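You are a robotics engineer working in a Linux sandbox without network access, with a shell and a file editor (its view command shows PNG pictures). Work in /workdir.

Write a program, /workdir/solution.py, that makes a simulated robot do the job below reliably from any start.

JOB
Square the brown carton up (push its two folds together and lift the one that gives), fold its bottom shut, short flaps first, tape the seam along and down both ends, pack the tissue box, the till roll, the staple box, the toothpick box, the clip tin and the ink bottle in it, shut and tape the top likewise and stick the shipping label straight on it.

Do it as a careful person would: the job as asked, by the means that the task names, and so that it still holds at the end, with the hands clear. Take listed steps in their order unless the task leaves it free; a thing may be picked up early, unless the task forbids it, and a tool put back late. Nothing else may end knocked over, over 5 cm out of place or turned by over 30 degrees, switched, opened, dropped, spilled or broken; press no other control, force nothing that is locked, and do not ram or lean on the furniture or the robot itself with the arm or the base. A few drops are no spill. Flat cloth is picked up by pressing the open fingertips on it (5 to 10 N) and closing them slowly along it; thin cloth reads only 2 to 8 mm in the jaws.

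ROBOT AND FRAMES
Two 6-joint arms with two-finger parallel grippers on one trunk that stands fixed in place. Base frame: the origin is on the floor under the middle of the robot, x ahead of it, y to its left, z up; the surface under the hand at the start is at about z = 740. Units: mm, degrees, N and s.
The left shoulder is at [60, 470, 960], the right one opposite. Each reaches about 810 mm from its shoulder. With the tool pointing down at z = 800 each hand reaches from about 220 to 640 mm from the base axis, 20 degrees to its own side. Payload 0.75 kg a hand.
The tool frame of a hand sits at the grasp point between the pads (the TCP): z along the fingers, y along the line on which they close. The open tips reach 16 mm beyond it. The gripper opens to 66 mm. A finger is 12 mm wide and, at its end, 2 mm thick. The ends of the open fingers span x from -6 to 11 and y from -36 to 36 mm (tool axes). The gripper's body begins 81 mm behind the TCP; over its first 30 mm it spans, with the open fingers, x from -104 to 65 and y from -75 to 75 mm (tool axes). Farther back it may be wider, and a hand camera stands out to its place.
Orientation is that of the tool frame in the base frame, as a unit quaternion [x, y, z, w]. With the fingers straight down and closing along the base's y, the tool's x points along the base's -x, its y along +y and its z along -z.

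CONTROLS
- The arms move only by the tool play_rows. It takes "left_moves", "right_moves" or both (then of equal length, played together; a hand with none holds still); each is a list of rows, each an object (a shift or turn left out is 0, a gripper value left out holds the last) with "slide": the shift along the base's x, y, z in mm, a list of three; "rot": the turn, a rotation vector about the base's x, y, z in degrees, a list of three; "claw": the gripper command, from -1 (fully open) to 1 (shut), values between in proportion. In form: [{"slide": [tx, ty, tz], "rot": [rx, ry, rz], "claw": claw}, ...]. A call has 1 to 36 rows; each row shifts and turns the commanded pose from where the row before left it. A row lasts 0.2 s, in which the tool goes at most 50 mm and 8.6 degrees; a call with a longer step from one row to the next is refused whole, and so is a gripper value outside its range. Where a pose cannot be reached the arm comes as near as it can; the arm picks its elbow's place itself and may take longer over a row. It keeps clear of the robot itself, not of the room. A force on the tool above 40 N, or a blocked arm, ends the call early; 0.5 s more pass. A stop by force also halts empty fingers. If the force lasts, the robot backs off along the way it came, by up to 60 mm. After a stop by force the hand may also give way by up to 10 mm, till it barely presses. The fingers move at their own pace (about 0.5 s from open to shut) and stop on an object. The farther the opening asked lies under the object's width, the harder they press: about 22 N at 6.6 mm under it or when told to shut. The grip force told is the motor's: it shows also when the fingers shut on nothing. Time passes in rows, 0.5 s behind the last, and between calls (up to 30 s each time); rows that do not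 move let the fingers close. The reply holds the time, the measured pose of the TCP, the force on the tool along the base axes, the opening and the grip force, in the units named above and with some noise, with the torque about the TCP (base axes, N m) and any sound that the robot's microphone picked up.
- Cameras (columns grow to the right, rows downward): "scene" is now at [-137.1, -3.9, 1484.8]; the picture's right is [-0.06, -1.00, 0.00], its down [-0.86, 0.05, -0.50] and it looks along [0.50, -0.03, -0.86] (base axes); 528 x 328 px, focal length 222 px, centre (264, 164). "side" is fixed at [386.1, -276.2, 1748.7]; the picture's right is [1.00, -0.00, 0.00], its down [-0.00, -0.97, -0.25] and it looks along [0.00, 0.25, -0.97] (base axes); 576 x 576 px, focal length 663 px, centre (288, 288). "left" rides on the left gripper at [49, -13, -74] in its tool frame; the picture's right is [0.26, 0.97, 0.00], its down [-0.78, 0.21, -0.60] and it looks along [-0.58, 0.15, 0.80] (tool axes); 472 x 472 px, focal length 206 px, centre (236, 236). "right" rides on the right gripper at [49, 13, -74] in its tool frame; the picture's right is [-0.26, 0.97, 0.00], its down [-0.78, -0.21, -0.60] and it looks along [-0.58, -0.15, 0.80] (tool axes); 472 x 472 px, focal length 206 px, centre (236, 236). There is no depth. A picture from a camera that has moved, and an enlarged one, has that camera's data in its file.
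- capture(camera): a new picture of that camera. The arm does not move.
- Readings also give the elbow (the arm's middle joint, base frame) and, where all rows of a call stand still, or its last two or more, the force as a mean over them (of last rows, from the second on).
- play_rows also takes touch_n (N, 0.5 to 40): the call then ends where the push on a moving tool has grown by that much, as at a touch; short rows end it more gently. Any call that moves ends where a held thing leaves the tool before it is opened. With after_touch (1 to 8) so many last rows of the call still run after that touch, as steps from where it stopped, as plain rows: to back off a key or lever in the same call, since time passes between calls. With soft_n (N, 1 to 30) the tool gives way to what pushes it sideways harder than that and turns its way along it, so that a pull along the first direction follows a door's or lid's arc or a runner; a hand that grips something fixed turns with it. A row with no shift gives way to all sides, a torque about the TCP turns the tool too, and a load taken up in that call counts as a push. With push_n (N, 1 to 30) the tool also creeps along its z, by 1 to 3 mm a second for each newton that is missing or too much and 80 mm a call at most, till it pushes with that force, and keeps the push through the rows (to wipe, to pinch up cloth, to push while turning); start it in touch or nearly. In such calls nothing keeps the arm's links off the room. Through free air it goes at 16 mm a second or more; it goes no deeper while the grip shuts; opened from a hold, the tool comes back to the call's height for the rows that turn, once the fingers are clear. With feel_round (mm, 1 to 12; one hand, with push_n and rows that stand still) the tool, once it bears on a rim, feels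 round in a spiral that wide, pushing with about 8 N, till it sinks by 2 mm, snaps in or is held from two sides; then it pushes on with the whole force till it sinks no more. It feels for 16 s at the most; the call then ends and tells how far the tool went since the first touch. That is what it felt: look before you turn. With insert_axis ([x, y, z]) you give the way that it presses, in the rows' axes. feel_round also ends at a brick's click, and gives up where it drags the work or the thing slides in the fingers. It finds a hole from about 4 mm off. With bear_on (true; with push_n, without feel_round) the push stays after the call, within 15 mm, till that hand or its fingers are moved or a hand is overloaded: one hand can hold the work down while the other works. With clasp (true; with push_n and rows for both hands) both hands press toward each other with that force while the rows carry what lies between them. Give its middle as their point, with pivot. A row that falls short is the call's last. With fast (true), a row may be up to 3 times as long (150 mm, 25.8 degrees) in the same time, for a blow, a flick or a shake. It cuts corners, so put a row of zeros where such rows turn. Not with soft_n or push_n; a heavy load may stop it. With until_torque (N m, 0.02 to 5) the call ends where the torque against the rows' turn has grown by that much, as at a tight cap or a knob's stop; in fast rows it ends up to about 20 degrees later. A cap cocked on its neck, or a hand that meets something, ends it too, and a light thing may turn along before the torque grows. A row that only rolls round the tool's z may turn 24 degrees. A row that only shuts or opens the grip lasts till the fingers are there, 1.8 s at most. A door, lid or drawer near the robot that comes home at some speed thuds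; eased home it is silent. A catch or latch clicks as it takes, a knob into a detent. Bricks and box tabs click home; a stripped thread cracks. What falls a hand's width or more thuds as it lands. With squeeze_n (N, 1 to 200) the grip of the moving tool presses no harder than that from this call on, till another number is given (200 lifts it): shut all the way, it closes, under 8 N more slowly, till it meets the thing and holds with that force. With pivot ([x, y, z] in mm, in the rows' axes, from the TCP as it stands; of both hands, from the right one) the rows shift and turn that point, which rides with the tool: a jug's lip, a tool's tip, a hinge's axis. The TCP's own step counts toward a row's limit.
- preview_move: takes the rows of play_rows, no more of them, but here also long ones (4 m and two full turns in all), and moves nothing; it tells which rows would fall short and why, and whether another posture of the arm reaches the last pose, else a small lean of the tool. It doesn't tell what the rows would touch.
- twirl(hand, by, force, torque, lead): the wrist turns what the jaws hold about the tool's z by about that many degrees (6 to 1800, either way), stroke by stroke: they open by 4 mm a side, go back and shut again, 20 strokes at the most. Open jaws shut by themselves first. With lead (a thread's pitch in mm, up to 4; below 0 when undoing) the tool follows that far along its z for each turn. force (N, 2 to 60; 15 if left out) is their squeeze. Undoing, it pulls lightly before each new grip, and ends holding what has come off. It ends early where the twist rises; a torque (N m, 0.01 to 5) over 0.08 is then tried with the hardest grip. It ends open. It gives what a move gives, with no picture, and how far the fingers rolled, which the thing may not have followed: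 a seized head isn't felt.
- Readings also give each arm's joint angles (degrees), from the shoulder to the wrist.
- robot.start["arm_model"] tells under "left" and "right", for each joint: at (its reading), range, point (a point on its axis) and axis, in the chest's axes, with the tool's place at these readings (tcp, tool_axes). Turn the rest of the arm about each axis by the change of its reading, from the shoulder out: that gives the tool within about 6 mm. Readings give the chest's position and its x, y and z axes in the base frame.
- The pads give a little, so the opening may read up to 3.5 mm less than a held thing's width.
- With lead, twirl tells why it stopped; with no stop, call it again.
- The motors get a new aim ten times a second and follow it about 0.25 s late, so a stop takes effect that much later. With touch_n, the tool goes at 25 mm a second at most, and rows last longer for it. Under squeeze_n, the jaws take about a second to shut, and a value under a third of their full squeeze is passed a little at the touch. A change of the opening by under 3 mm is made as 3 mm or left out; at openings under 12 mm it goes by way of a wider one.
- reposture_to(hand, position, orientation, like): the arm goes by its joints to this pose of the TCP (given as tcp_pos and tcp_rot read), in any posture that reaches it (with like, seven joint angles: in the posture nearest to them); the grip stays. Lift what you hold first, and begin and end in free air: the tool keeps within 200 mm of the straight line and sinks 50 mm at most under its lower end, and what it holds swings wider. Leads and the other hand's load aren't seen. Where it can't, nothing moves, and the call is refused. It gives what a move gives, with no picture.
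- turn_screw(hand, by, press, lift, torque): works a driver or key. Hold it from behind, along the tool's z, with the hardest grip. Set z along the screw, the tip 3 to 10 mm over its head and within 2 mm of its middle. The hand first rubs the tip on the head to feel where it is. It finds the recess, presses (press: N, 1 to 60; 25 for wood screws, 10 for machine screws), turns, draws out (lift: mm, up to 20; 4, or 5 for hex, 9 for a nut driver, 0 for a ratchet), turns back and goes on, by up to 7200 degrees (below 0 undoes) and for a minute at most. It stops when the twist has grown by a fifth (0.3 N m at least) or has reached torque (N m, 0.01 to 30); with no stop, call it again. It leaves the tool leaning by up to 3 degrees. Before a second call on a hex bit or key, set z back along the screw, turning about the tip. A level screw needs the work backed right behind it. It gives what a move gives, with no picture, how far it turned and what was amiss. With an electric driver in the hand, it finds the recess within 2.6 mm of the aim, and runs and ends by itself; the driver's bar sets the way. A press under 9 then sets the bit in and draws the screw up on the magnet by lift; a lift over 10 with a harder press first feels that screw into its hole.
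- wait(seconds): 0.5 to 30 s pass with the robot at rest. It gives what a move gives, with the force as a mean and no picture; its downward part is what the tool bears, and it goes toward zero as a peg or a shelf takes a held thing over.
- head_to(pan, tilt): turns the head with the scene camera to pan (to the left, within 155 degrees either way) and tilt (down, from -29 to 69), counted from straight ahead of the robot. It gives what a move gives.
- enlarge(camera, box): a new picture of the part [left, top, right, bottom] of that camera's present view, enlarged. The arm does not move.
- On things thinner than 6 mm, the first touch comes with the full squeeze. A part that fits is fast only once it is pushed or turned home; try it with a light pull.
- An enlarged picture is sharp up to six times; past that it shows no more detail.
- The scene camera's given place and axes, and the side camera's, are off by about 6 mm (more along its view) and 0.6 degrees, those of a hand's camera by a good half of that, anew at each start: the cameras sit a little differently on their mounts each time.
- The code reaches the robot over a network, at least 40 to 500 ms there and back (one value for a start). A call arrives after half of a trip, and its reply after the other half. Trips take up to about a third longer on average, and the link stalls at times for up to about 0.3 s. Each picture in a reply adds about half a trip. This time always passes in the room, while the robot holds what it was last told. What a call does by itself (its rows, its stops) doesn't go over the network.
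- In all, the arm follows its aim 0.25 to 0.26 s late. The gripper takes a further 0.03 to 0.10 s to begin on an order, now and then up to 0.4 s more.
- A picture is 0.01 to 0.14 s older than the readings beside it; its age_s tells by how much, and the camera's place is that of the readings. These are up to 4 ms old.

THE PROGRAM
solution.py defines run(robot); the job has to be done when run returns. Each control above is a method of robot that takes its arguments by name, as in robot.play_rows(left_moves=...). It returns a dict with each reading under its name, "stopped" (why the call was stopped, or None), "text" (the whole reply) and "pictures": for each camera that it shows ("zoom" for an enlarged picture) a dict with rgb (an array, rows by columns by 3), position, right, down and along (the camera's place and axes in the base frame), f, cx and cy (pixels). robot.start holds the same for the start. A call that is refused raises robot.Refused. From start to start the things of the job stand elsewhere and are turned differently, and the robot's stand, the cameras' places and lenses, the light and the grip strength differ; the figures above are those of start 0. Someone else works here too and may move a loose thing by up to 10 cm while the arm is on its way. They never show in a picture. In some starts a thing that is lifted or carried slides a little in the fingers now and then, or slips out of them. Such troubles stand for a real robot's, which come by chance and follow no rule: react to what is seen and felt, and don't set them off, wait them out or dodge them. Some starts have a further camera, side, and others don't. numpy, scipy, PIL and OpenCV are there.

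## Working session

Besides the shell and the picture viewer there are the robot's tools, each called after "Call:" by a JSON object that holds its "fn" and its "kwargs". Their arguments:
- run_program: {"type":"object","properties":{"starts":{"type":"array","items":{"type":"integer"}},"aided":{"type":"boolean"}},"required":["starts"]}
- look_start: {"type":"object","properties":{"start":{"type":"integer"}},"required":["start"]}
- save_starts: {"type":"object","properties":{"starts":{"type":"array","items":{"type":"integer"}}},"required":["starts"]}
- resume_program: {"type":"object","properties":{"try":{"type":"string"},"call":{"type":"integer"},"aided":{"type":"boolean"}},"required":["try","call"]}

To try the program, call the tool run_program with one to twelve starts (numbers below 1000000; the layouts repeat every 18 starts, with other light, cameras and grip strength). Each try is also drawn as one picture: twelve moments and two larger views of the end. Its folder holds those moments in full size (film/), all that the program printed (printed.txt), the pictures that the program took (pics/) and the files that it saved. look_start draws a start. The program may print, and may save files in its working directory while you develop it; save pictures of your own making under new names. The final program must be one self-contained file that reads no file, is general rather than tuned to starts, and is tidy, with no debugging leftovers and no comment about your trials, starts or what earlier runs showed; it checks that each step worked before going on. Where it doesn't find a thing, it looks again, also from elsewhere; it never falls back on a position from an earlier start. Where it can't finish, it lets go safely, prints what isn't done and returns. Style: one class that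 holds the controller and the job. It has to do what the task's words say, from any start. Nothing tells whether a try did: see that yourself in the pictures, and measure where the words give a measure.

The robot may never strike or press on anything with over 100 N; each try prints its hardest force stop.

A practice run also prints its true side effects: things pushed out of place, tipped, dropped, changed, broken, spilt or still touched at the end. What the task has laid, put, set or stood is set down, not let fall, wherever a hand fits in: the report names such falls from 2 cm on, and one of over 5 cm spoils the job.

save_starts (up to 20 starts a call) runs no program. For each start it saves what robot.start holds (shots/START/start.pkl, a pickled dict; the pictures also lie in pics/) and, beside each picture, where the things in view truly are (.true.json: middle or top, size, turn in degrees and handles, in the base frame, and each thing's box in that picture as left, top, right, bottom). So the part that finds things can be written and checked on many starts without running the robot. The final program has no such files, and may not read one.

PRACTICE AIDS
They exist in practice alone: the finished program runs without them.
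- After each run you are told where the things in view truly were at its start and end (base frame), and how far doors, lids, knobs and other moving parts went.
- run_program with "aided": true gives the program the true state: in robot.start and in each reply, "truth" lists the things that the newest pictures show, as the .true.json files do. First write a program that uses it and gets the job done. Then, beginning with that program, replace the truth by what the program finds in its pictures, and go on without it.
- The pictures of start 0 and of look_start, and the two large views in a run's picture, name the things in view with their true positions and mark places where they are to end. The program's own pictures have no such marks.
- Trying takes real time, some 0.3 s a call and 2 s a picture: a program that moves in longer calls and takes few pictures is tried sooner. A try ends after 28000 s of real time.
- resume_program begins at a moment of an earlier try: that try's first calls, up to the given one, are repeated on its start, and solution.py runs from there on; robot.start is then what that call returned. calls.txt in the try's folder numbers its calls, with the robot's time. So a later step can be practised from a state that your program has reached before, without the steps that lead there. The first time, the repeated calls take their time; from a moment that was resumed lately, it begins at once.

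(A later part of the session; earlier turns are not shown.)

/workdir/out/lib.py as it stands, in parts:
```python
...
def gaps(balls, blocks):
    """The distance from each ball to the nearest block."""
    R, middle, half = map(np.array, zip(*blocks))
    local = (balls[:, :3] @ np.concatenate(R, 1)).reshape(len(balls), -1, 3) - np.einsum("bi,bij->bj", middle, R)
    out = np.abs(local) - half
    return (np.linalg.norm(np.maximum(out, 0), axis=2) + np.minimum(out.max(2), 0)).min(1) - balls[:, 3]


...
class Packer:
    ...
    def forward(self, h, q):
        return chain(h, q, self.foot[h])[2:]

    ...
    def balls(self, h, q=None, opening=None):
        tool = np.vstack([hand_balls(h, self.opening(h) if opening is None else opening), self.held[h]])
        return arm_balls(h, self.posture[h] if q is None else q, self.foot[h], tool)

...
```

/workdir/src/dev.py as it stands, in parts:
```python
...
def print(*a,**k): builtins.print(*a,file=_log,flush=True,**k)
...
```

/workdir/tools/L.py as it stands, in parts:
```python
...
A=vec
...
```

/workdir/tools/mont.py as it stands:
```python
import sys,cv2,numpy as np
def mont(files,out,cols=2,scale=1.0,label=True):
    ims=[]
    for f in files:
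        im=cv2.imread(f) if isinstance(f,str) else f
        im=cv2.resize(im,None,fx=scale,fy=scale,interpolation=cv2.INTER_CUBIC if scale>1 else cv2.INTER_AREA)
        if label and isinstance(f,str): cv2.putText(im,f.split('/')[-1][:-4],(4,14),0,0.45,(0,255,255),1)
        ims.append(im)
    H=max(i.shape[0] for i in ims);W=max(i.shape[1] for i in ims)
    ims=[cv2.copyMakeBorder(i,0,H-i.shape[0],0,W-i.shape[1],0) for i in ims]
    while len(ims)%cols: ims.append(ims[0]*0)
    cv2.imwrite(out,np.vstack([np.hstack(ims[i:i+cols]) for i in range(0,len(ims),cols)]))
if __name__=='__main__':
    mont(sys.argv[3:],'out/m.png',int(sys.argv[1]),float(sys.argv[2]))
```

Call:
{"fn": "resume_program", "kwargs": {"try": "148_start306", "call": 92}}

```text
start 306: the program ran to its end; ended at 153 s after 5 calls; force stops 1, the hardest at 44 N; side effects: none; picture: runs/151_start306/film.png
truly, at the start (base frame, mm): brown carton middle [420.0, -77.0, 742.0], turned -102.0 degrees; tissue box middle [375.0, 215.0, 768.0], turned 78.0 degrees; brown carton inside top [376.0, -68.0, 823.0], turned -102.0 degrees; till roll middle [528.0, 184.0, 776.0], turned -12.0 degrees; staple box middle [355.0, 120.0, 761.0], turned 78.0 degrees; toothpick box middle [508.0, 88.0, 763.0], turned 78.0 degrees; clip tin middle [432.0, 104.0, 762.0], turned -12.0 degrees; ink bottle middle [451.0, 199.0, 779.0], turned -12.0 degrees; shipping label middle [474.0, 312.0, 823.0], turned -12.0 degrees; brown carton left wall middle [425.0, -52.0, 748.0], turned to 2.0 degrees (shut 90.0, open 0.0); brown carton back wall middle [386.0, -233.0, 751.0], turned to 178.0 degrees (shut 90.0, open 0.0); brown carton left bottom flap middle [340.0, -34.0, 748.0], turned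 to 0.0 degrees (shut 90.0, open 0.0); brown carton front bottom flap middle [331.0, -58.0, 742.0], turned to 0.0 degrees (shut 90.0, open 0.0); brown carton left top flap middle [511.0, -71.0, 748.0], turned to 0.0 degrees (shut 90.0, open 0.0); brown carton front top flap middle [509.0, -96.0, 742.0], turned to 0.0 degrees (shut 90.0, open 0.0); brown carton back bottom flap middle [297.0, -214.0, 751.0], turned to 0.0 degrees (shut 90.0, open 0.0)
truly, at the end (base frame, mm): brown carton middle [405.0, -90.0, 742.0], turned -105.0 degrees; tissue box middle [375.0, 215.0, 768.0], turned 78.0 degrees; brown carton inside top [362.0, -79.0, 823.0], turned -105.0 degrees; till roll middle [528.0, 184.0, 776.0], turned -12.0 degrees; staple box middle [355.0, 120.0, 761.0], turned 78.0 degrees; toothpick box middle [508.0, 88.0, 763.0], turned 78.0 degrees; clip tin middle [432.0, 104.0, 762.0], turned -12.0 degrees; ink bottle middle [451.0, 199.0, 779.0], turned -12.0 degrees; shipping label middle [474.0, 312.0, 823.0], turned -12.0 degrees; brown carton right wall middle [359.0, -269.0, 745.0], turned to 2.0 degrees (shut 90.0, open 0.0); brown carton left wall middle [411.0, -66.0, 748.0], turned to 2.0 degrees (shut 90.0, open 0.0); brown carton right bottom flap middle [274.0, -247.0, 745.0], turned to -0.0 degrees (shut 90.0, open 0.0); brown carton left bottom flap middle [327.0, -44.0, 748.0], turned to 0.0 degrees (shut 90.0, open 0.0); brown carton back wall middle [365.0, -245.0, 751.0], turned to 178.0 degrees (shut 90.0, open 0.0); tape gun board middle [383.0, -467.0, 744.0], turned -85.0 degrees; red tape gun middle [381.0, -464.0, 777.0], turned 5.0 degrees
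truly, parts that move: brown carton left wall turns from 90 (shut) to 0 (open) degrees: 2 at the start, 2 to 2 on the way, 2 at the end; brown carton back wall turns from 90 (shut) to 0 (open) degrees: 178 at the start, 178 to 178 on the way, 178 at the end; brown carton left bottom flap turns from 90 (shut) to 0 (open) degrees: 0 at the start, 0 to 0 on the way, 0 at the end; brown carton front bottom flap turns from 90 (shut) to 0 (open) degrees: 0 at the start, 0 to 0 on the way, 0 at the end; brown carton left top flap turns from 90 (shut) to 0 (open) degrees: 0 at the start, 0 to 0 on the way, 0 at the end; brown carton front top flap turns from 90 (shut) to 0 (open) degrees: 0 at the start, 0 to 0 on the way, 0 at the end; brown carton back bottom flap turns from 90 (shut) to 0 (open) degrees: 0 at the start, 0 to 0 on the way, 0 at the end; brown carton back top flap turns from 90 (shut) to 0 (open) degrees: 0 at the start, 0 to 0 on the way, 0 at the end
{'left_tcp_pos': [418.6, 34.8, 760.2], 'left_wrist_force': [-0.1, 0.8, 1.9], 'left_gripper_force': 0.4, 'left_joint angles': [42.9, 49.5, 0.0, 75.0, 31.2, 46.0, -78.3], 'left_elbow': [254.9, 288.0, 1110.0], 'right_tcp_pos': [314.1, -361.2, 756.5], 'right_wrist_force': [-1.5, 0.9, 1.1], 'right_gripper_force': 0.1, 'right_joint angles': [2.4, 20.5, 0.0, 147.2, 87.9, 29.5, -160.0], 'right_elbow': [221.1, -463.1, 1220.0]}
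```

```bash
cd /workdir && python3 tools/mont.py 4 0.85 $(ls runs/150_start304/pics/*.png | sort -t/ -k4 -n | tail -4) $(ls runs/151_start306/pics/*.png | sort -t/ -k4 -n | tail -4)
```

```text
(no output)
```

View /workdir/out/m.png

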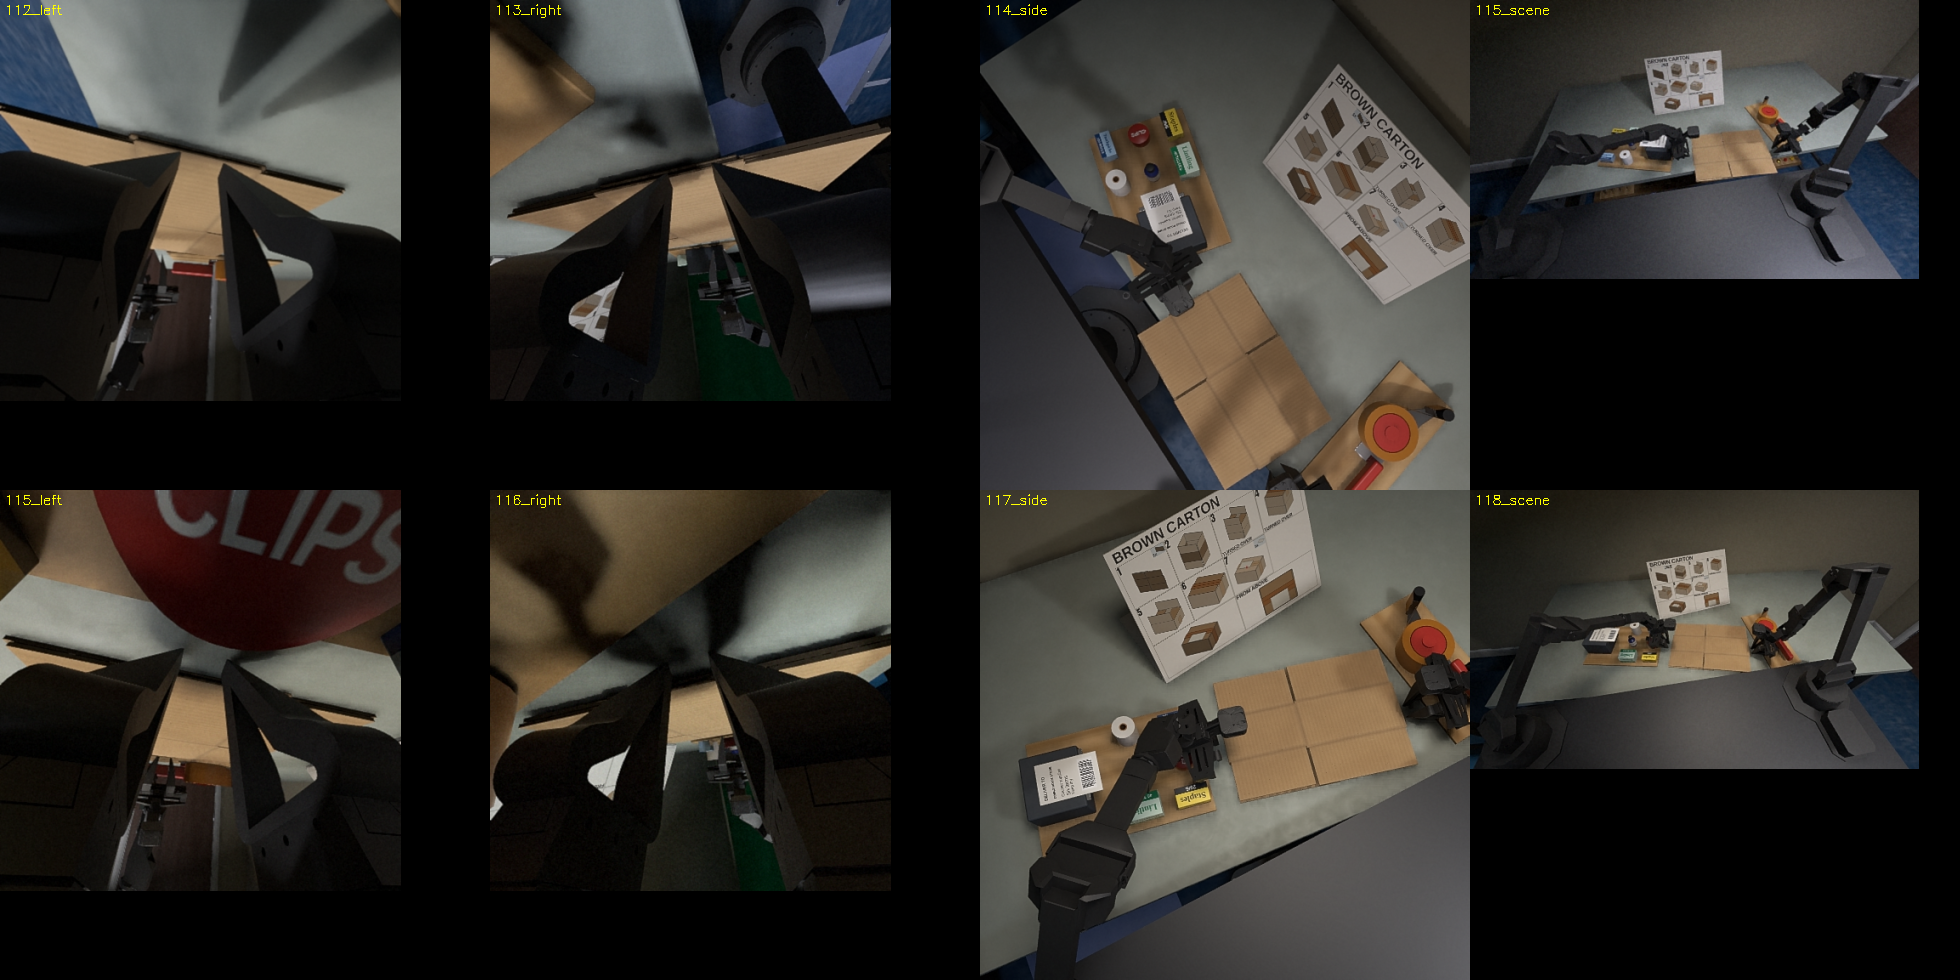

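```bash
cd /workdir && for r in runs/1[1-4]?_start*/log.txt; do p=$(grep -h "^prise" $r | awk '{printf "%s%s ", $2, substr($3,1,1)}'); s=$(awk '/CHECKPOINT.*square_up/{f=1} /th=135/{f=0} f&&/STOP.*force/{printf "STOP "}' $r); [ -n "$p" ] && { n=${r#*start}; n=${n%/*}; echo "L$((n%18)) $p$s"; }; done | sort | uniq -c | sort -k2,2V | awk '{printf "%s; ", $0}' | tr -s ' '; echo; sed -n '/^def hand_balls/,/^$/p' src/1_math.py; cat > /tmp/a.py <<'E'
exec(open('/workdir/tools/L.py').read())
class O(Packer):
    def __init__(s,f): s.__dict__.update(pickle.loads(zlib.decompress(open(f,'rb').read())))
o=O('runs/148_start304/ck_67.pkl')
q=A(57,53.7,61.6,18.5,40.8,-47.7)+o.zero['left']
B=o.balls('left',q,24); g=gaps(B,o.things['label']); p,R=o.forward('left',q); print(p,o.label,o.things['label'][0][1:])
for k in np.argsort(g)[:4]: print(g[k],B[k],(B[k,:3]-p)@R)
E
python3 /tmp/a.py; grep -h -A12 '"label feeder"' shots/0/pics/*scene*.true.json | tr -d '\n ' | cut -c1-300; sed -n 1,22p runs/148_start304/log.txt | cut -c1-140
```

```text
 1 L0 0.5F 2T STOP ; 4 L0 0.5T ; 4 L1 0.5T ; 3 L2 0.5T ; 1 L3 0.5F 2F 0F 3F 1F 2F 0T ; 1 L3 0.5T 2T 0T 3T 1T ; 1 L3 0F 1F ; 1 L3 3F ; 5 L3 0.5T ; 3 L4 0.5T ; 4 L5 0.5T ; 3 L6 0.5T ; 3 L7 0.5T ; 2 L8 0.5T ; 2 L9 0.5T ; 1 L10 0.5T 2T ; 2 L10 0.5T ; 4 L11 0.5T ; 1 L12 0.5T 2T ; 2 L12 0.5T ; 4 L13 0.5T ; 1 L14 0.5T ; 2 L14 0.5F 2T ; 3 L15 0.5T ; 1 L16 0.5F 2T STOP ; 1 L16 0.5T STOP ; 4 L16 0.5T ; 1 L17 0.5T STOP ; 2 L17 0.5T ; 
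def hand_balls(hand, opening):
    """Balls that fill the gripper, in the tool's axes; the first FINGER_BALLS fill the fingers' ends."""
    finger = ((3.5, 2, 12, 3), (6.5, 5, 0, 4.5), (9.5, 9, -14, 6.5), (12.5, 13.5, -30, 9), (16, 18, -50, 12),
              (14, 18, -68, 12))
    return np.array([(i * x, j * (opening / 2 + y), z, r) for x, y, z, r in finger for i in (-1, 1) for j in (-1, 1)]
                    + [(x, y, -87, 13) for x in (-7, 7) for y in range(-63, 64, 21)]
                    + [(-12, 0, -116, 24), (-52, 0, -116, 18), (-90, 0, -120, 29), (50, 13 * side(hand), -80, 14),
                       (35, 13 * side(hand), -95, 10), (0, 0, -150, 31), (0, 0, -180, 33), (0, 0, -205, 33)])

[371.7 -74.8 784.8] [440.2  77.7 165.6] (array([433.5,  51.5, 785.5]), array([60. , 58. , 37.5]))
-3.673959878694573 [360.4   6.7 832.7  14. ] [ 50. -13. -80.]
21.513254279643856 [359.7   0.3 852.9  10. ] [ 35. -13. -95.]
23.10287896751793 [401.9 -32.2 839.5  12. ] [ 14.  30. -68.]
25.19983431866291 [402.1 -38.7 822.6  12. ] [ 16.  30. -50.]
{"time_s":0.0,"things":[{"name":"browncarton","centre":[420.0,-77.0,742.0],"size":[210.0,101.0,4.0],"yaw":-102.0,"tilt":0,"foot_top_z":[740.0,743.0]},{"name":"tissuebox","centre":[375.0,215.0,768.0],"size":[70.0,46.0,40.0],"yaw":78.0,"tilt":0,"foot_top_z":[748.0,788.0],"box":[194,135,216,152]},{"nam
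views 20 flat [ 537.  -178.9 -107.8]
CHECKPOINT 67 square_up t=86
[76] box L [ 416 -275 -109    2    0    0    0    0] q=0.65 off [ 4 -1 -1  0] err [0 3 1 1 0 0 0 0] dz 0
   [84] TEXT left hand out of reach, approached as far as the arm can: row 1 (row 1: the arm would meet the robot's body; short by 4.0 mm an
[86] box L [ 365 -281  -93    2    0    0    0    0] q=0.64 off [-1  3 -4  0] err [ 1  3  1  0  1  0  0 -2] dz 0
   [94] STOP stopped in row 4 (left hand): the force on the tool passed its limit at 40 N (the readings are from after the 
[94] RESYNC left [ 4.6  4.5  2.   0.6 -3.2  0.4]
[94] RESYNC right [-0.8  0.8  1.   1.2 -1.3 -2.5]
[115] box L [ 371 -240  -97    2    0    0    0    0] q=0.64x2 off [ 6 42 -5  0] err [ 1  2  1  0  1  0  0 -1] dz -0
prise 0.5 False ground 30.9 dent 14
[118] box L [ 371 -239  -98    2    0    0    0    0] q=0.67x4 off [ 6 34 -5  0] err [1 2 1 0 0 0 0 0] dz 0
[127] box L [ 358 -277  -89    2    0    0    0    0] q=0.63 off [-4  2  0  0] err [ 1  2  0  0  2  0  0 -2] dz -0
[150] box L [ 361 -253  -90   40    0    0    0    0] q=0.58x2 off [ 2 23 -1 38] err [ 2  1  1  1  2  0  0 -2] dz -3
prise 2 True ground 2.9 dent 10
[160] th=135 span=149 | l e=[ 1 -4 -4] r=1 f=[-2 -2  4] op=24 | r e=[2 5 3] r=1 f=[-5  1 -5] op=24
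[171] box L [ 381 -257  -90   77    0    0    0    0] q=0.65x4 off [-4  3  0 -1] err [1 2 1 0 0 0 0 0] dz -0
[179] release | r e=[1 4 6] r=1 f=[  3   3 -11] op=2
[184] box U [ 420 -202  -75   81    0    0   -1    1] q=0.63x2 off [ 0 -2  0  4] err [ 2  2  1  0  0  0  0 -1] dz -1
CHECKPOINT 184 shut t=272
[193] release | r e=[-1 -3  5] r=1 f=[ 4  5 -5] op=3
[198] box U [ 427 -199  -70   83   -1    0   -1   21] q=0.64 off [ 7  1  5 -7] err [1 3 1 0 1 0 0 0] dz -1
[205] release | r e=[-1  1  1] r=1 f=[ 5  2 -6] op=3
```

```bash
cd /workdir && ls && wc -l src/* && cat c.sh b.sh s.sh l.sh && cat src/6_fold.py
```

```text
__pycache__
b.sh
c.sh
ck.sh
dry.sh
e.py
full.py
kin.py
l.sh
lib0.py
old
out
peek.py
pics
r.sh
runs
s.sh
shots
solution.py
src
start0
t.sh
tools
v.sh
   211 src/1_math.py
   209 src/2_shapes.py
   316 src/2_sight.py
   289 src/3_motion.py
   255 src/4_look.py
   196 src/5_square.py
   173 src/6_fold.py
   237 src/7_tape.py
   222 src/8_pack.py
   159 src/9_label.py
   218 src/dev.py
  2485 total
#!/bin/bash
# clean build
cd /workdir; cat src/[0-9]*.py > solution.py; python3 -m py_compile solution.py; python3 -m pyflakes solution.py 2>/dev/null; wc -l solution.py
#!/bin/bash
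# b.sh exp.py [checkpoint.pkl]
cd /workdir; cat src/[0-9]*.py src/dev.py > solution.py
if [ -n "$2" ]; then echo "STATE='$(base64 -w0 $2)'" >> solution.py; else echo "STATE=None" >> solution.py; fi
cat $1 >> solution.py
cat >> solution.py <<'EOT'
_run=run
def run(robot):
    try: _run(robot)
    except Exception as e:
        print('CRASH',repr(e),[(f.name,f.lineno) for f in traceback.extract_tb(e.__traceback__)][2:])
    robot.head_to(pan=120,tilt=-20)
EOT
python3 -m py_compile solution.py
#!/bin/bash
# s.sh RUN : short summary of a batch
cd /workdir; for d in runs/$1_*; do echo "== ${d#*start}: $(grep -h -e "tape [0-9]" -e "^label" -e ABORT -e STOP -e CRASH -e "ALL DONE" -e "prise.*False" -e HEARD -e MOVED $d/log.txt | sed 's/stopped in row//; s/: the held thing left.*/ left/; s/tape 9\{21\}/T/; s/^ *//; s/ hand)/)/' | cut -c1-170 | tr '\n' ';')"; done
#!/bin/bash
# l.sh RUN [tail]
grep -v -e "stops so far" -e "^\[[0-9]*\] -\?[0-9.]* [0-9]* -\?[0-9]* [0-9]* " /workdir/runs/$1/log.txt | grep -v "^\[[45][0-9]\] .* moved" | sed 's/  */ /g; s/\[ /[/g; s/ TRUE.*//; s/CHECKPOINT/CK/' | cut -c1-200 | tail -${2:-100}

    # ---- folding the flaps ----

    def on_top(self, along, across, up=0.0):
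        """A point counted from the middle of the carton's shut top."""
        return self.box.middle + self.box.R @ vec(along, across, HINGE[FRONT] + BOARD + up)

    def behind_flap(self, k, along, out, fold):
        p, F = on_flap(self.box, k, along, out, fold)
        return p - 3 * F[:, 1]

    def expect(self, *upper):
        self.box = self.box._replace(upper=upper)
        contents = [b for name in self.packed for b in good_blocks(self.forms[name], *self.berth(name))]
        self.things["carton"] = panels(self.box) + contents

    def bend(self, k, folds, place):
        """Pinches a flap, slides the carton by it to a place and leads the flap through some folds."""
        box, ways = self.box._replace(middle=vec(*place[:2], self.box.middle[2]), R=Rz(place[2]), corner=90.0), []
        for along, slant, flip in product((-20, 0, 20), range(-40, 41, 8), (1, -1)):
            poses = [pinching(self.box, k, along, out, slant, flip) for out in (95, 55)]
            poses += [pinching(box, k, along, 55, slant, flip, fold) for fold in folds]
            poses.append(pinching(box, k, along, 95, slant, flip, folds[-1]))
            ways.append((abs(along) / 10 + abs(slant) / 8, poses, poses))
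        poses = self.choose("right", "a flap", ways, opening=8, touching=("carton",), least=-6)
        self.go("right", poses[0], 36)
        self.settle("right", within=3)
        self.make_sure("carton", self.find_box)
        self.move("right", *poses[1], step=15)
        way_out = poses[0]
        if self.pinch_flap("right"):
            way_out = poses[-1]
            self.follow({"right": poses[2:-1]}, step=10)
            self.box = folded(box, k, folds[-1])
        self.release_flap("right", 24)
        self.move("right", *way_out, step=15)
        self.find_box()

    def crease(self):
        """Bends the short flaps in between the long ones, which holds the carton square."""
        for k in (LEFT, RIGHT) * 3:
            if self.box.upper[k] < 14 and max(self.box.lower) < 45:
                with suppress(Moved):
                    self.bend(k, (15, 35, 56, 28), self.work_place())

    def drag(self, place):
        """Presses the folded flaps down and slides the carton by them to a place."""
        folds = self.box.upper
        self.go("right", self.astride(0, 80), 66)
        self.press_flaps(0)
        self.box = self.box._replace(middle=vec(*place[:2], self.box.middle[2]))
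        self.press_flaps(0)
        self.ease()
        self.move("right", *self.astride(0, 80), step=12)
        self.expect(*folds)
        self.find_box()

    def bring(self, best):
        """Slides the standing carton to its place for some work, unless it is there."""
        for _ in range(4):
            place, k = self.work_place(best), LEFT if self.box.upper[LEFT] < 75 else BACK
            off = measures(self.box)[:3] - place
            with suppress(Moved, NoWay):
                if self.box.upper[BACK] < 38 and norm(off * (1, 1, 3)) > (22 if k == LEFT else 45):
                    self.bend(k, [self.box.upper[k]], place)
                elif norm(off[:2]) > 35:
                    self.drag(place)

    def fold_short_flaps(self):
        """Each hand folds a short flap; the right hand's open jaws then hold both down."""
        (u, v, _), now = self.box.R.T, self.box.upper
        self.point = {h: vec(0, 0, TIP) for h in HANDS}
        self.box = self.box._replace(corner=90.0)
        self.expect(now[FRONT], 106, now[BACK], 106)
        right = [tip_at(self.behind_flap(RIGHT, 14, 58 + fold / 8, fold), axes(-Z, -u), (0, -34, TIP))
                 for fold in (now[RIGHT] - 14, *np.maximum(now[RIGHT], (30, 55, 64, 72, 78, 92, 104)))]
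        ways = []
        for tilt, off, flip in product((35, 40, 45, 50), (0, 10, 20), (1, -1)):
            poses = [tip_at(self.behind_flap(LEFT, -14, 60 - fold / 5.5, fold), Rz(off) @ leaning(u, tilt, flip * v))
                     for fold in (now[LEFT] - 14, *np.maximum(now[LEFT], (30, 58, 80, 95, 106, 106, 106)))]
            ways.append((tilt / 3 + off / 3, poses, poses))
        left = self.choose("left", "the left short flap", ways, opening=16, touching=("carton",), least=-3,
                           others=[self.inverse("right", *pose) for pose in right])
        self.expect(*now)
        self.go("right", moved(right[0], 50 * Z), 66)
        self.go("left", backed(left[0], 30), 16)
        self.make_sure("carton", self.find_box)
        self.follow({"left": left[:1], "right": right[:1]}, step=15)
        self.settle(*HANDS, within=2.5)
        self.follow({"left": left[1:], "right": right[1:]}, step=8)
        self.expect(now[FRONT], 104, now[BACK], 104)
        self.shift("left", 60 * Z - 70 * u, step=15)
        self.find_box()

    def fold_near_flap(self):
        """The left hand pinches the near flap and holds it bent over the short ones."""
        now, ways = self.box.upper, []
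        self.expect(90, 90, now[BACK], 90)
        for slant, along, flip in product((54, 58, 62, 66, 70), (-55, -65), (1, -1)):
            poses = [pinching(self.box, FRONT, along - 20, 100, slant, flip, now[FRONT])]
            poses += [pinching(self.box, FRONT, along, 55, slant, flip, f) for f in np.linspace(now[FRONT], 58, 5)]
            ways.append((abs(slant - 58) / 3, poses[1:], poses))
        poses = self.choose("left", "the near long flap", ways, opening=4, touching=("carton",), least=-3)
        self.expect(*now)
        self.go("left", poses[0], 30)
        self.settle("left", within=2.5)
        self.move("left", *poses[1], step=12)
        if not self.pinch_flap("left"):
            raise Moved("the fingers miss the near long flap")
        self.push["left"] = self.box.R @ (0, 2, -6)
        self.follow({"left": poses[2:]}, step=8)
        self.expect(58, 88, now[BACK], 88)

    def astride(self, along, up):
        """The pose of the right hand with a fingertip over each long flap."""
        return tip_at(self.on_top(along, 0, up), self.box.R @ leaning(-X, 20, Y))

    def press_flaps(self, along):
        self.push["right"] = -12 * Z
        self.move("right", *self.astride(along, 2), step=8)
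        self.expect(90, 90, 90, 90)

    def fold_far_flap(self):
        """The right hand draws the far flap over, takes the near one from the left hand and presses both down."""
        def behind(fold):
            return tip_at(self.behind_flap(BACK, 15, 68, fold), self.astride(0, 0)[1], (0, 34, TIP))

        self.shift("right", self.box.R @ (15, 0, 125))
        self.find_box()
        start = behind(self.box.upper[BACK] - 14)
        self.go("right", moved(start, 40 * Z), 66)
        self.move("right", *start)
        for fold in (25, 45, 64, 66, 68, 70):
            self.push = {"left": self.box.R @ (0, 4.5, -4), "right": self.box.R @ (0, -3.5 * cos(fold), -5 * sin(fold))}
            self.follow({"left": [self.goal["left"]], "right": [behind(fold)]}, step=8)
            self.box = folded(self.box, BACK, fold - 6)
            self.find_box(flaps=[BACK])
            if self.box.upper[BACK] > 54:
                self.ease("left")
                self.release_flap("left", 16)
                self.move("left", *backed(self.goal["left"], 80), step=15)
                self.press_flaps(-15)
                self.ease()
                self.move("right", *self.astride(-15, 80), step=12)
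                return
        raise Moved("the carton slides away under the far long flap")

    def let_go(self):
        """Opens the hands and takes them out of the way."""
        self.ease()
        for h in HANDS:
            if self.opening(h) < 16:
                self.release_flap(h, 24)
            self.park(h)

    def shut(self):
        for _ in range(5):
            with suppress(Moved):
                if self.box.upper[LEFT] < 75:
                    self.crease()
                    self.bring(FOLDING_PLACE)
                    self.fold_short_flaps()
                else:
                    self.bring(TAPING_PLACE)
                self.fold_near_flap()
                self.fold_far_flap()
            near, right, far, left = self.box.upper
            self.expect(near / 2, right, far / 2, left)
            self.let_go()
            self.find_box(flaps=(BACK, LEFT, RIGHT))
            if self.box.upper[BACK] > 38 and self.box.upper[LEFT] > 75:
                return
        raise Trouble("the flaps do not stay folded")
```

```bash
cd /workdir && cat src/7_tape.py
```

```text
    # ---- taping ----

    def taping(self, along, across, up, lean):
        """The gun's pose with its roller at a place by the seam and its handle leaning ahead."""
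        u, v, _ = self.box.R.T
        R = axes(v, Z * sin(lean) - u * cos(lean))
        return self.on_top(along, across, up) - R @ ROLLER, R

    def hold_flap(self):
        """The left hand holds the near flap down, out of the gun's way; tells at what angle to hold the gun."""
        self.go("right", self.astride(55, 80), 66)
        self.settle("right", within=3)
        self.make_sure("carton", self.find_box)
        self.press_flaps(55)
        self.find_box()
        guns = [self.taping(*step[:4]) for step in sum(sum(TAPING, ()), PASSING) + CUTTING[:4]]
        ways = [(-angle / 4, [holding_gun(*gun, angle, 15) for gun in guns], angle) for angle in range(-55, -19, 5)]
        angle = self.choose("right", "tape the seam", ways, touching=("carton",), others=[PARK], opening=22)
        beside = [self.posture["right"]] + [self.inverse("right", *holding_gun(*gun, angle, 15)) for gun in guns[::2]]
        self.things["taping"], ways = [block for gun in guns for block in gun_blocks(*gun)], []
        self.things["taping"] += [(R, middle, half + 38) for R, middle, half in self.things["trunk"]]
        for off, tilt, roll in product(range(20, 71, 10), range(40, 66, 5), range(0, 360, 15)):
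            pose = tip_at(self.on_top(-30, -54, 3), self.box.R @ Rz(off) @ leaning(X, tilt, Y) @ Rz(roll))
            if abs(pose[1][2, 1]) < cos(tilt) - 0.08:
                ways.append((off / 10 + tilt / 5, [pose] * len(beside), pose))
        pose = self.choose("left", "hold the carton", ways, want=15, opening=6, touching=("carton",), others=beside)
        del self.things["taping"]
        self.go("left", moved(pose, 30 * Z), 6)
        self.settle("left", within=2)
        self.move("left", *pose, step=8)
        self.push["left"] = -13 * Z
        self.stay("left")
        self.leave_seam("right")
        if norm(self.pose("left")[0] - pose[0]) > 15:
            raise Moved("the left hand has slipped off the carton")
        return angle

    def leave_seam(self, h):
        if self.push[h].any():
            self.ease(h)
            self.move(h, *backed(moved(self.goal[h], 25 * Z), 30))

    def raising(self, place, tilts, *grasp):
        """The tool poses that hold the lying gun by its handle and raise it on its nose."""
        p, R = self.lying_gun(*place)
        return [holding_gun(p + R @ (NOSE - Ry(rise) @ NOSE), R @ Ry(rise), 90 - rise - tilt, *grasp)
                for rise, tilt in zip(range(0, 61, 10), np.linspace(*tilts, 7))]

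    def carry_gun(self, p, R):
        """Takes the tool to have this pose in the gun's axes."""
        self.held["right"], self.point["right"] = carried(GUN_BALLS, -p @ R, R.T), (ROLLER - p) @ R
        self.load["right"], self.grasp = (GUN_WEIGHT * Z, (GUN_MIDDLE - p) @ R), (p, R)

    def holding(self, p, G, give=0.0):
        """The tool pose that has the held gun at p, G, if it gives by some degrees in the jaws."""
        return p + G @ (GRIP + Rz(give) @ (self.grasp[0] - GRIP)), G @ Rz(give) @ self.grasp[1]

    def pinch(self):
        """Where the jaws hold the gun, in its axes, and the fingers' angle to its handle."""
        return self.grasp[0] + 3 * self.grasp[1][:, 2], -heading(self.grasp[1][::2, 2])

    def find_grasp(self):
        """Looks how the gun sits in the hand."""
        (tcp, R), (p, S) = self.pose("right"), self.grasp

        def gun(x):
            G = R @ S.T @ turn(x[3:])
            return tcp + R @ S.T @ (GRIP - p) + G @ (x[:3] - GRIP), G

        view = self.zoom(gun(np.zeros(6))[0], 150)
        slipped = product((-20, 0, 20), [0], [0], (-14, 0, 14), range(-30, 31, 10), [0])
        for guesses in (np.outer((-4, 0, 4), np.eye(6)[5]), slipped):
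            quality, x, _ = self.locate("tape gun", view, lambda x: posed(GUN, *gun(x)), guesses, (4, 3, 3, 3, 3, 2))
            if quality > 0.45:
                p, G = gun(x)
                return self.carry_gun((tcp - p) @ G, G.T @ R)
        raise Trouble("the tape gun is not in the hand")

    def hang_gun(self, tilts, angle=0):
        """Tilts the hand step by step till the gun's weight has swung it to an angle to the fingers."""
        ways = []
        for x, spin in product((400, 460, 520), (0, 20, 35, 50)):
            poses = [(vec(x, np.clip(self.gun[1], -560, -480), 1080), Rz(spin) @ leaning(X, tilt, Y)) for tilt in tilts]
            ways.append((spin / 10 + norm(poses[0][0] - self.goal["right"][0]) / 20, poses, poses))
        poses = self.choose("right", "hang the gun", ways, touching=("table", "gun board", "sheet"))
        for tilt, pose in zip(tilts, poses):
            self.move("right", *pose, step=15, swing=3)
            at, now = self.pinch()
            self.carry_gun(*tip_at(at, Ry(np.clip(now + tilt, -30, 30) - now - tilt) @ self.grasp[1], (0, 0, 3)))
            self.find_grasp()
            if self.pinch()[1] < angle + 2:
                break

    def take_gun(self, angle):
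        if "tape gun" not in self.things:
            self.park("right")
        self.find_gun()
        ways = []
        for tilts in product((0, 10, 20), (15, 30)):
            poses = self.raising(self.gun, tilts)
            poses.append(moved(poses[-1], (-30, 0, 70)))
            ways.append((sum(tilts) / 5, poses, poses))
        poses = self.choose("right", "the tape gun", ways, opening=60, touching=("tape gun", "table", "gun board"))
        self.go("right", backed(poses[0], 50), 60)
        self.settle("right", within=3)
        self.make_sure("tape gun", self.find_gun)
        self.move("right", *poses[0], step=12)
        self.settle("right")
        if not 17 < self.grip("right", 0, 200) < 26:
            self.grip("right", 60)
            self.move("right", *backed(poses[0], 70))
            raise Moved("the fingers miss the tape gun's handle")
        del self.things["tape gun"]
        self.carry_gun(*holding_gun(np.zeros(3), np.eye(3), 15))
        self.follow({"right": poses[1:]}, step=14)
        self.hang_gun(range(18 - angle, 49 - angle, 5), angle)
        self.hang_gun([-angle])

    def put_gun_back(self):
        self.hang_gun([-15])
        (ahead, _, high), angle = self.pinch()[0] - GRIP, self.pinch()[1]
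        poses = self.raising(self.gun_home, (10, 30 - angle), -ahead, high - 7)[::-1]
        self.move("right", *moved(poses[0], 25 * Z), step=15, swing=3)
        self.settle("right", within=3)
        self.unload("right")
        self.follow({"right": poses}, step=10, swing=3, hold=1)
        self.grip("right", 60)
        self.move("right", *backed(poses[-1], 70), step=15)

    def reaching(self, along, across, up, lean):
        """As taping, but the handle leans farther ahead where the arm would be stretched."""
        while lean < 40 and slack(self.inverse("right", *self.holding(*self.taping(along, across, up, lean)))) < 8:
            lean += 2
        return self.taping(along, across, up, lean)

    def pass_gun(self, steps):
        self.follow({"right": [self.holding(*self.reaching(*step)) for step in steps]}, step=18)

    def roll(self, along, across, up, lean, ahead=0, down=0):
        """Rolls the gun to a place, pushing ahead or down, and looks where it has got to; tells what was heard."""
        push, (p, G) = vec(ahead, 0, -down), self.reaching(along, across, up, lean)
        self.push["right"], give = self.box.R @ push, -ahead * cos(lean - 8) * 1.6
        more = 90 - heading(self.grasp[1][:, 1]) if self.give and not give else give - self.give
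        pose = self.holding(p + self.box.R @ (self.felt * (push != 0) + self.steer), G, more)
        if self.move("right", *pose, step=5 if push.any() else 8, swing=1.2 if push.any() else 2):
            raise Moved("the tape gun was stopped")
        heard = str(self.last.get("heard"))
        behind = (pose[0] + pose[1] @ self.point["right"] - self.tip("right")) @ self.box.R - self.steer
        self.steer, self.give = np.clip(self.steer + 0.6 * behind * (push == 0), -35, 35), give
        self.find_grasp()
        off = (self.tip("right") - self.on_top(along, across, up)) @ self.box.R * (push != 0)
        if norm(off) > 25:
            raise Moved("the roller has slipped off the carton")
        self.felt = np.clip(off, -8, 8)
        return heard

    def lay_tape(self, steps):
        """Rolls the gun along. Where no tape is heard, it presses as hard as the grip bears and tries either side."""
        def unrolls(step, firm, aside):
            return "rip" in self.roll(*np.multiply(step, (1, 1, 1, 1, firm, firm)) + (0, aside, 0, 0, 0, 0))

        laid, firm = steps[0][:3] if unrolls(steps[0], 0.55, 0) else np.inf, 1
        for step in steps:
            for harder, aside in ((0, 0), (0.3, 0), (0.3, 0), (0, 5), (0, -5)):
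                strain = math.degrees(math.acos(self.grasp[1][1, 1]))
                firm = np.clip(firm + (harder if strain < 7 else -0.15 * (strain > 8.5)), 0.6, 1.6)
                laid = step[:3] if unrolls(step, firm, aside) else laid
                if norm(np.subtract(step[:3], laid)) < 24:
                    break
            if norm(np.subtract(step[:3], laid)) > 45:
                raise Moved("no tape comes off the gun")

    def tape_seam(self):
        """Rolls the tape up the left end, along the seam and down the right end, and cuts it."""
        self.go("right", self.holding(*self.taping(*PASSING[0])))
        for steps in (PASSING[1:3], PASSING[3:]):
            self.settle("right", within=2)
            self.find_grasp()
            self.pass_gun(steps)
        self.settle("right", within=1)
        self.find_grasp()
        self.felt, self.steer, self.give = np.zeros(3), np.zeros(3), 0
        for free, laying in TAPING:
            for step in free + free[-1:] * 3:
                if norm(self.tip("right") - self.on_top(*step[:3])) > 3.5:
                    self.roll(*step)
            self.lay_tape(laying)
        for step in CUTTING:
            if self.roll(*step).endswith("snap"):
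                break
        self.expect(90, 90, 90, 90)

    def lift_gun(self):
        """Takes the gun off the carton and past its right end."""
        along = (self.tip("right") - self.box.middle) @ self.box.R[:, 0]
        self.ease("right")
        if along > LONG:
            self.follow({"right": [moved(self.goal["right"], self.box.R @ by) for by in ((35, 0, 10), (80, 0, 60))]})
        else:
            self.pass_gun(PASSING[-2::-1] if along < -LONG else ((along, 0, 80, 15), PASSING[0]))

    def tape_contrast(self, view, marks):
        """How much the strip on which the tape belongs differs from the card beside it, at each of some marks."""
        across = np.array(marks)[:, None] + np.outer(range(-40, 41, 2), self.box.R[:, 1])
        shades = np.log(sample(view.rgb, project(view, across)) + 3)
        return np.linalg.norm(shades[:, 12:29].mean(1) - shades[:, np.r_[:5, -5:0]].mean(1), axis=1)

    def bare_length(self):
        """How many mm of the seam and of the ends' upper parts show no tape."""
        seam = [self.on_top(along, 0) for along in range(-100, 101, 2)]
        contrasts = [self.tape_contrast(self.zoom(self.on_top(0, 0), 130), seam)]
        for h in HANDS:
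            end = [self.on_top(side(h) * (LONG + BOARD), 0, -down) for down in range(12, 47, 2)]
            contrasts.append(self.tape_contrast(self.glance(h, self.on_top(side(h) * 220, -40, 90), end[-1]), end))
            self.park(h)
        return 2 * (np.concatenate(contrasts) < 0.07).sum()

    def tape(self):
        for _ in range(4):
            self.bring(TAPING_PLACE)
            with suppress(Moved, Trouble):
                self.attempt(self.take_gun, self.hold_flap())
                self.find_box(self.box._replace(upper=(90, 90, 52, 90)))
                self.tape_seam()
            if len(self.held["right"]):
                with suppress(Moved):
                    self.lift_gun()
                    self.leave_seam("left")
                    self.put_gun_back()
            self.leave_seam("left")
            self.park(*HANDS)
            self.find_gun()
            self.find_box(self.box._replace(upper=(50, 90, 50, 90)))
            if self.box.upper[BACK] > 65 and self.bare_length() < 10:
                return
        raise Trouble("the tape does not stay on the seam")
```

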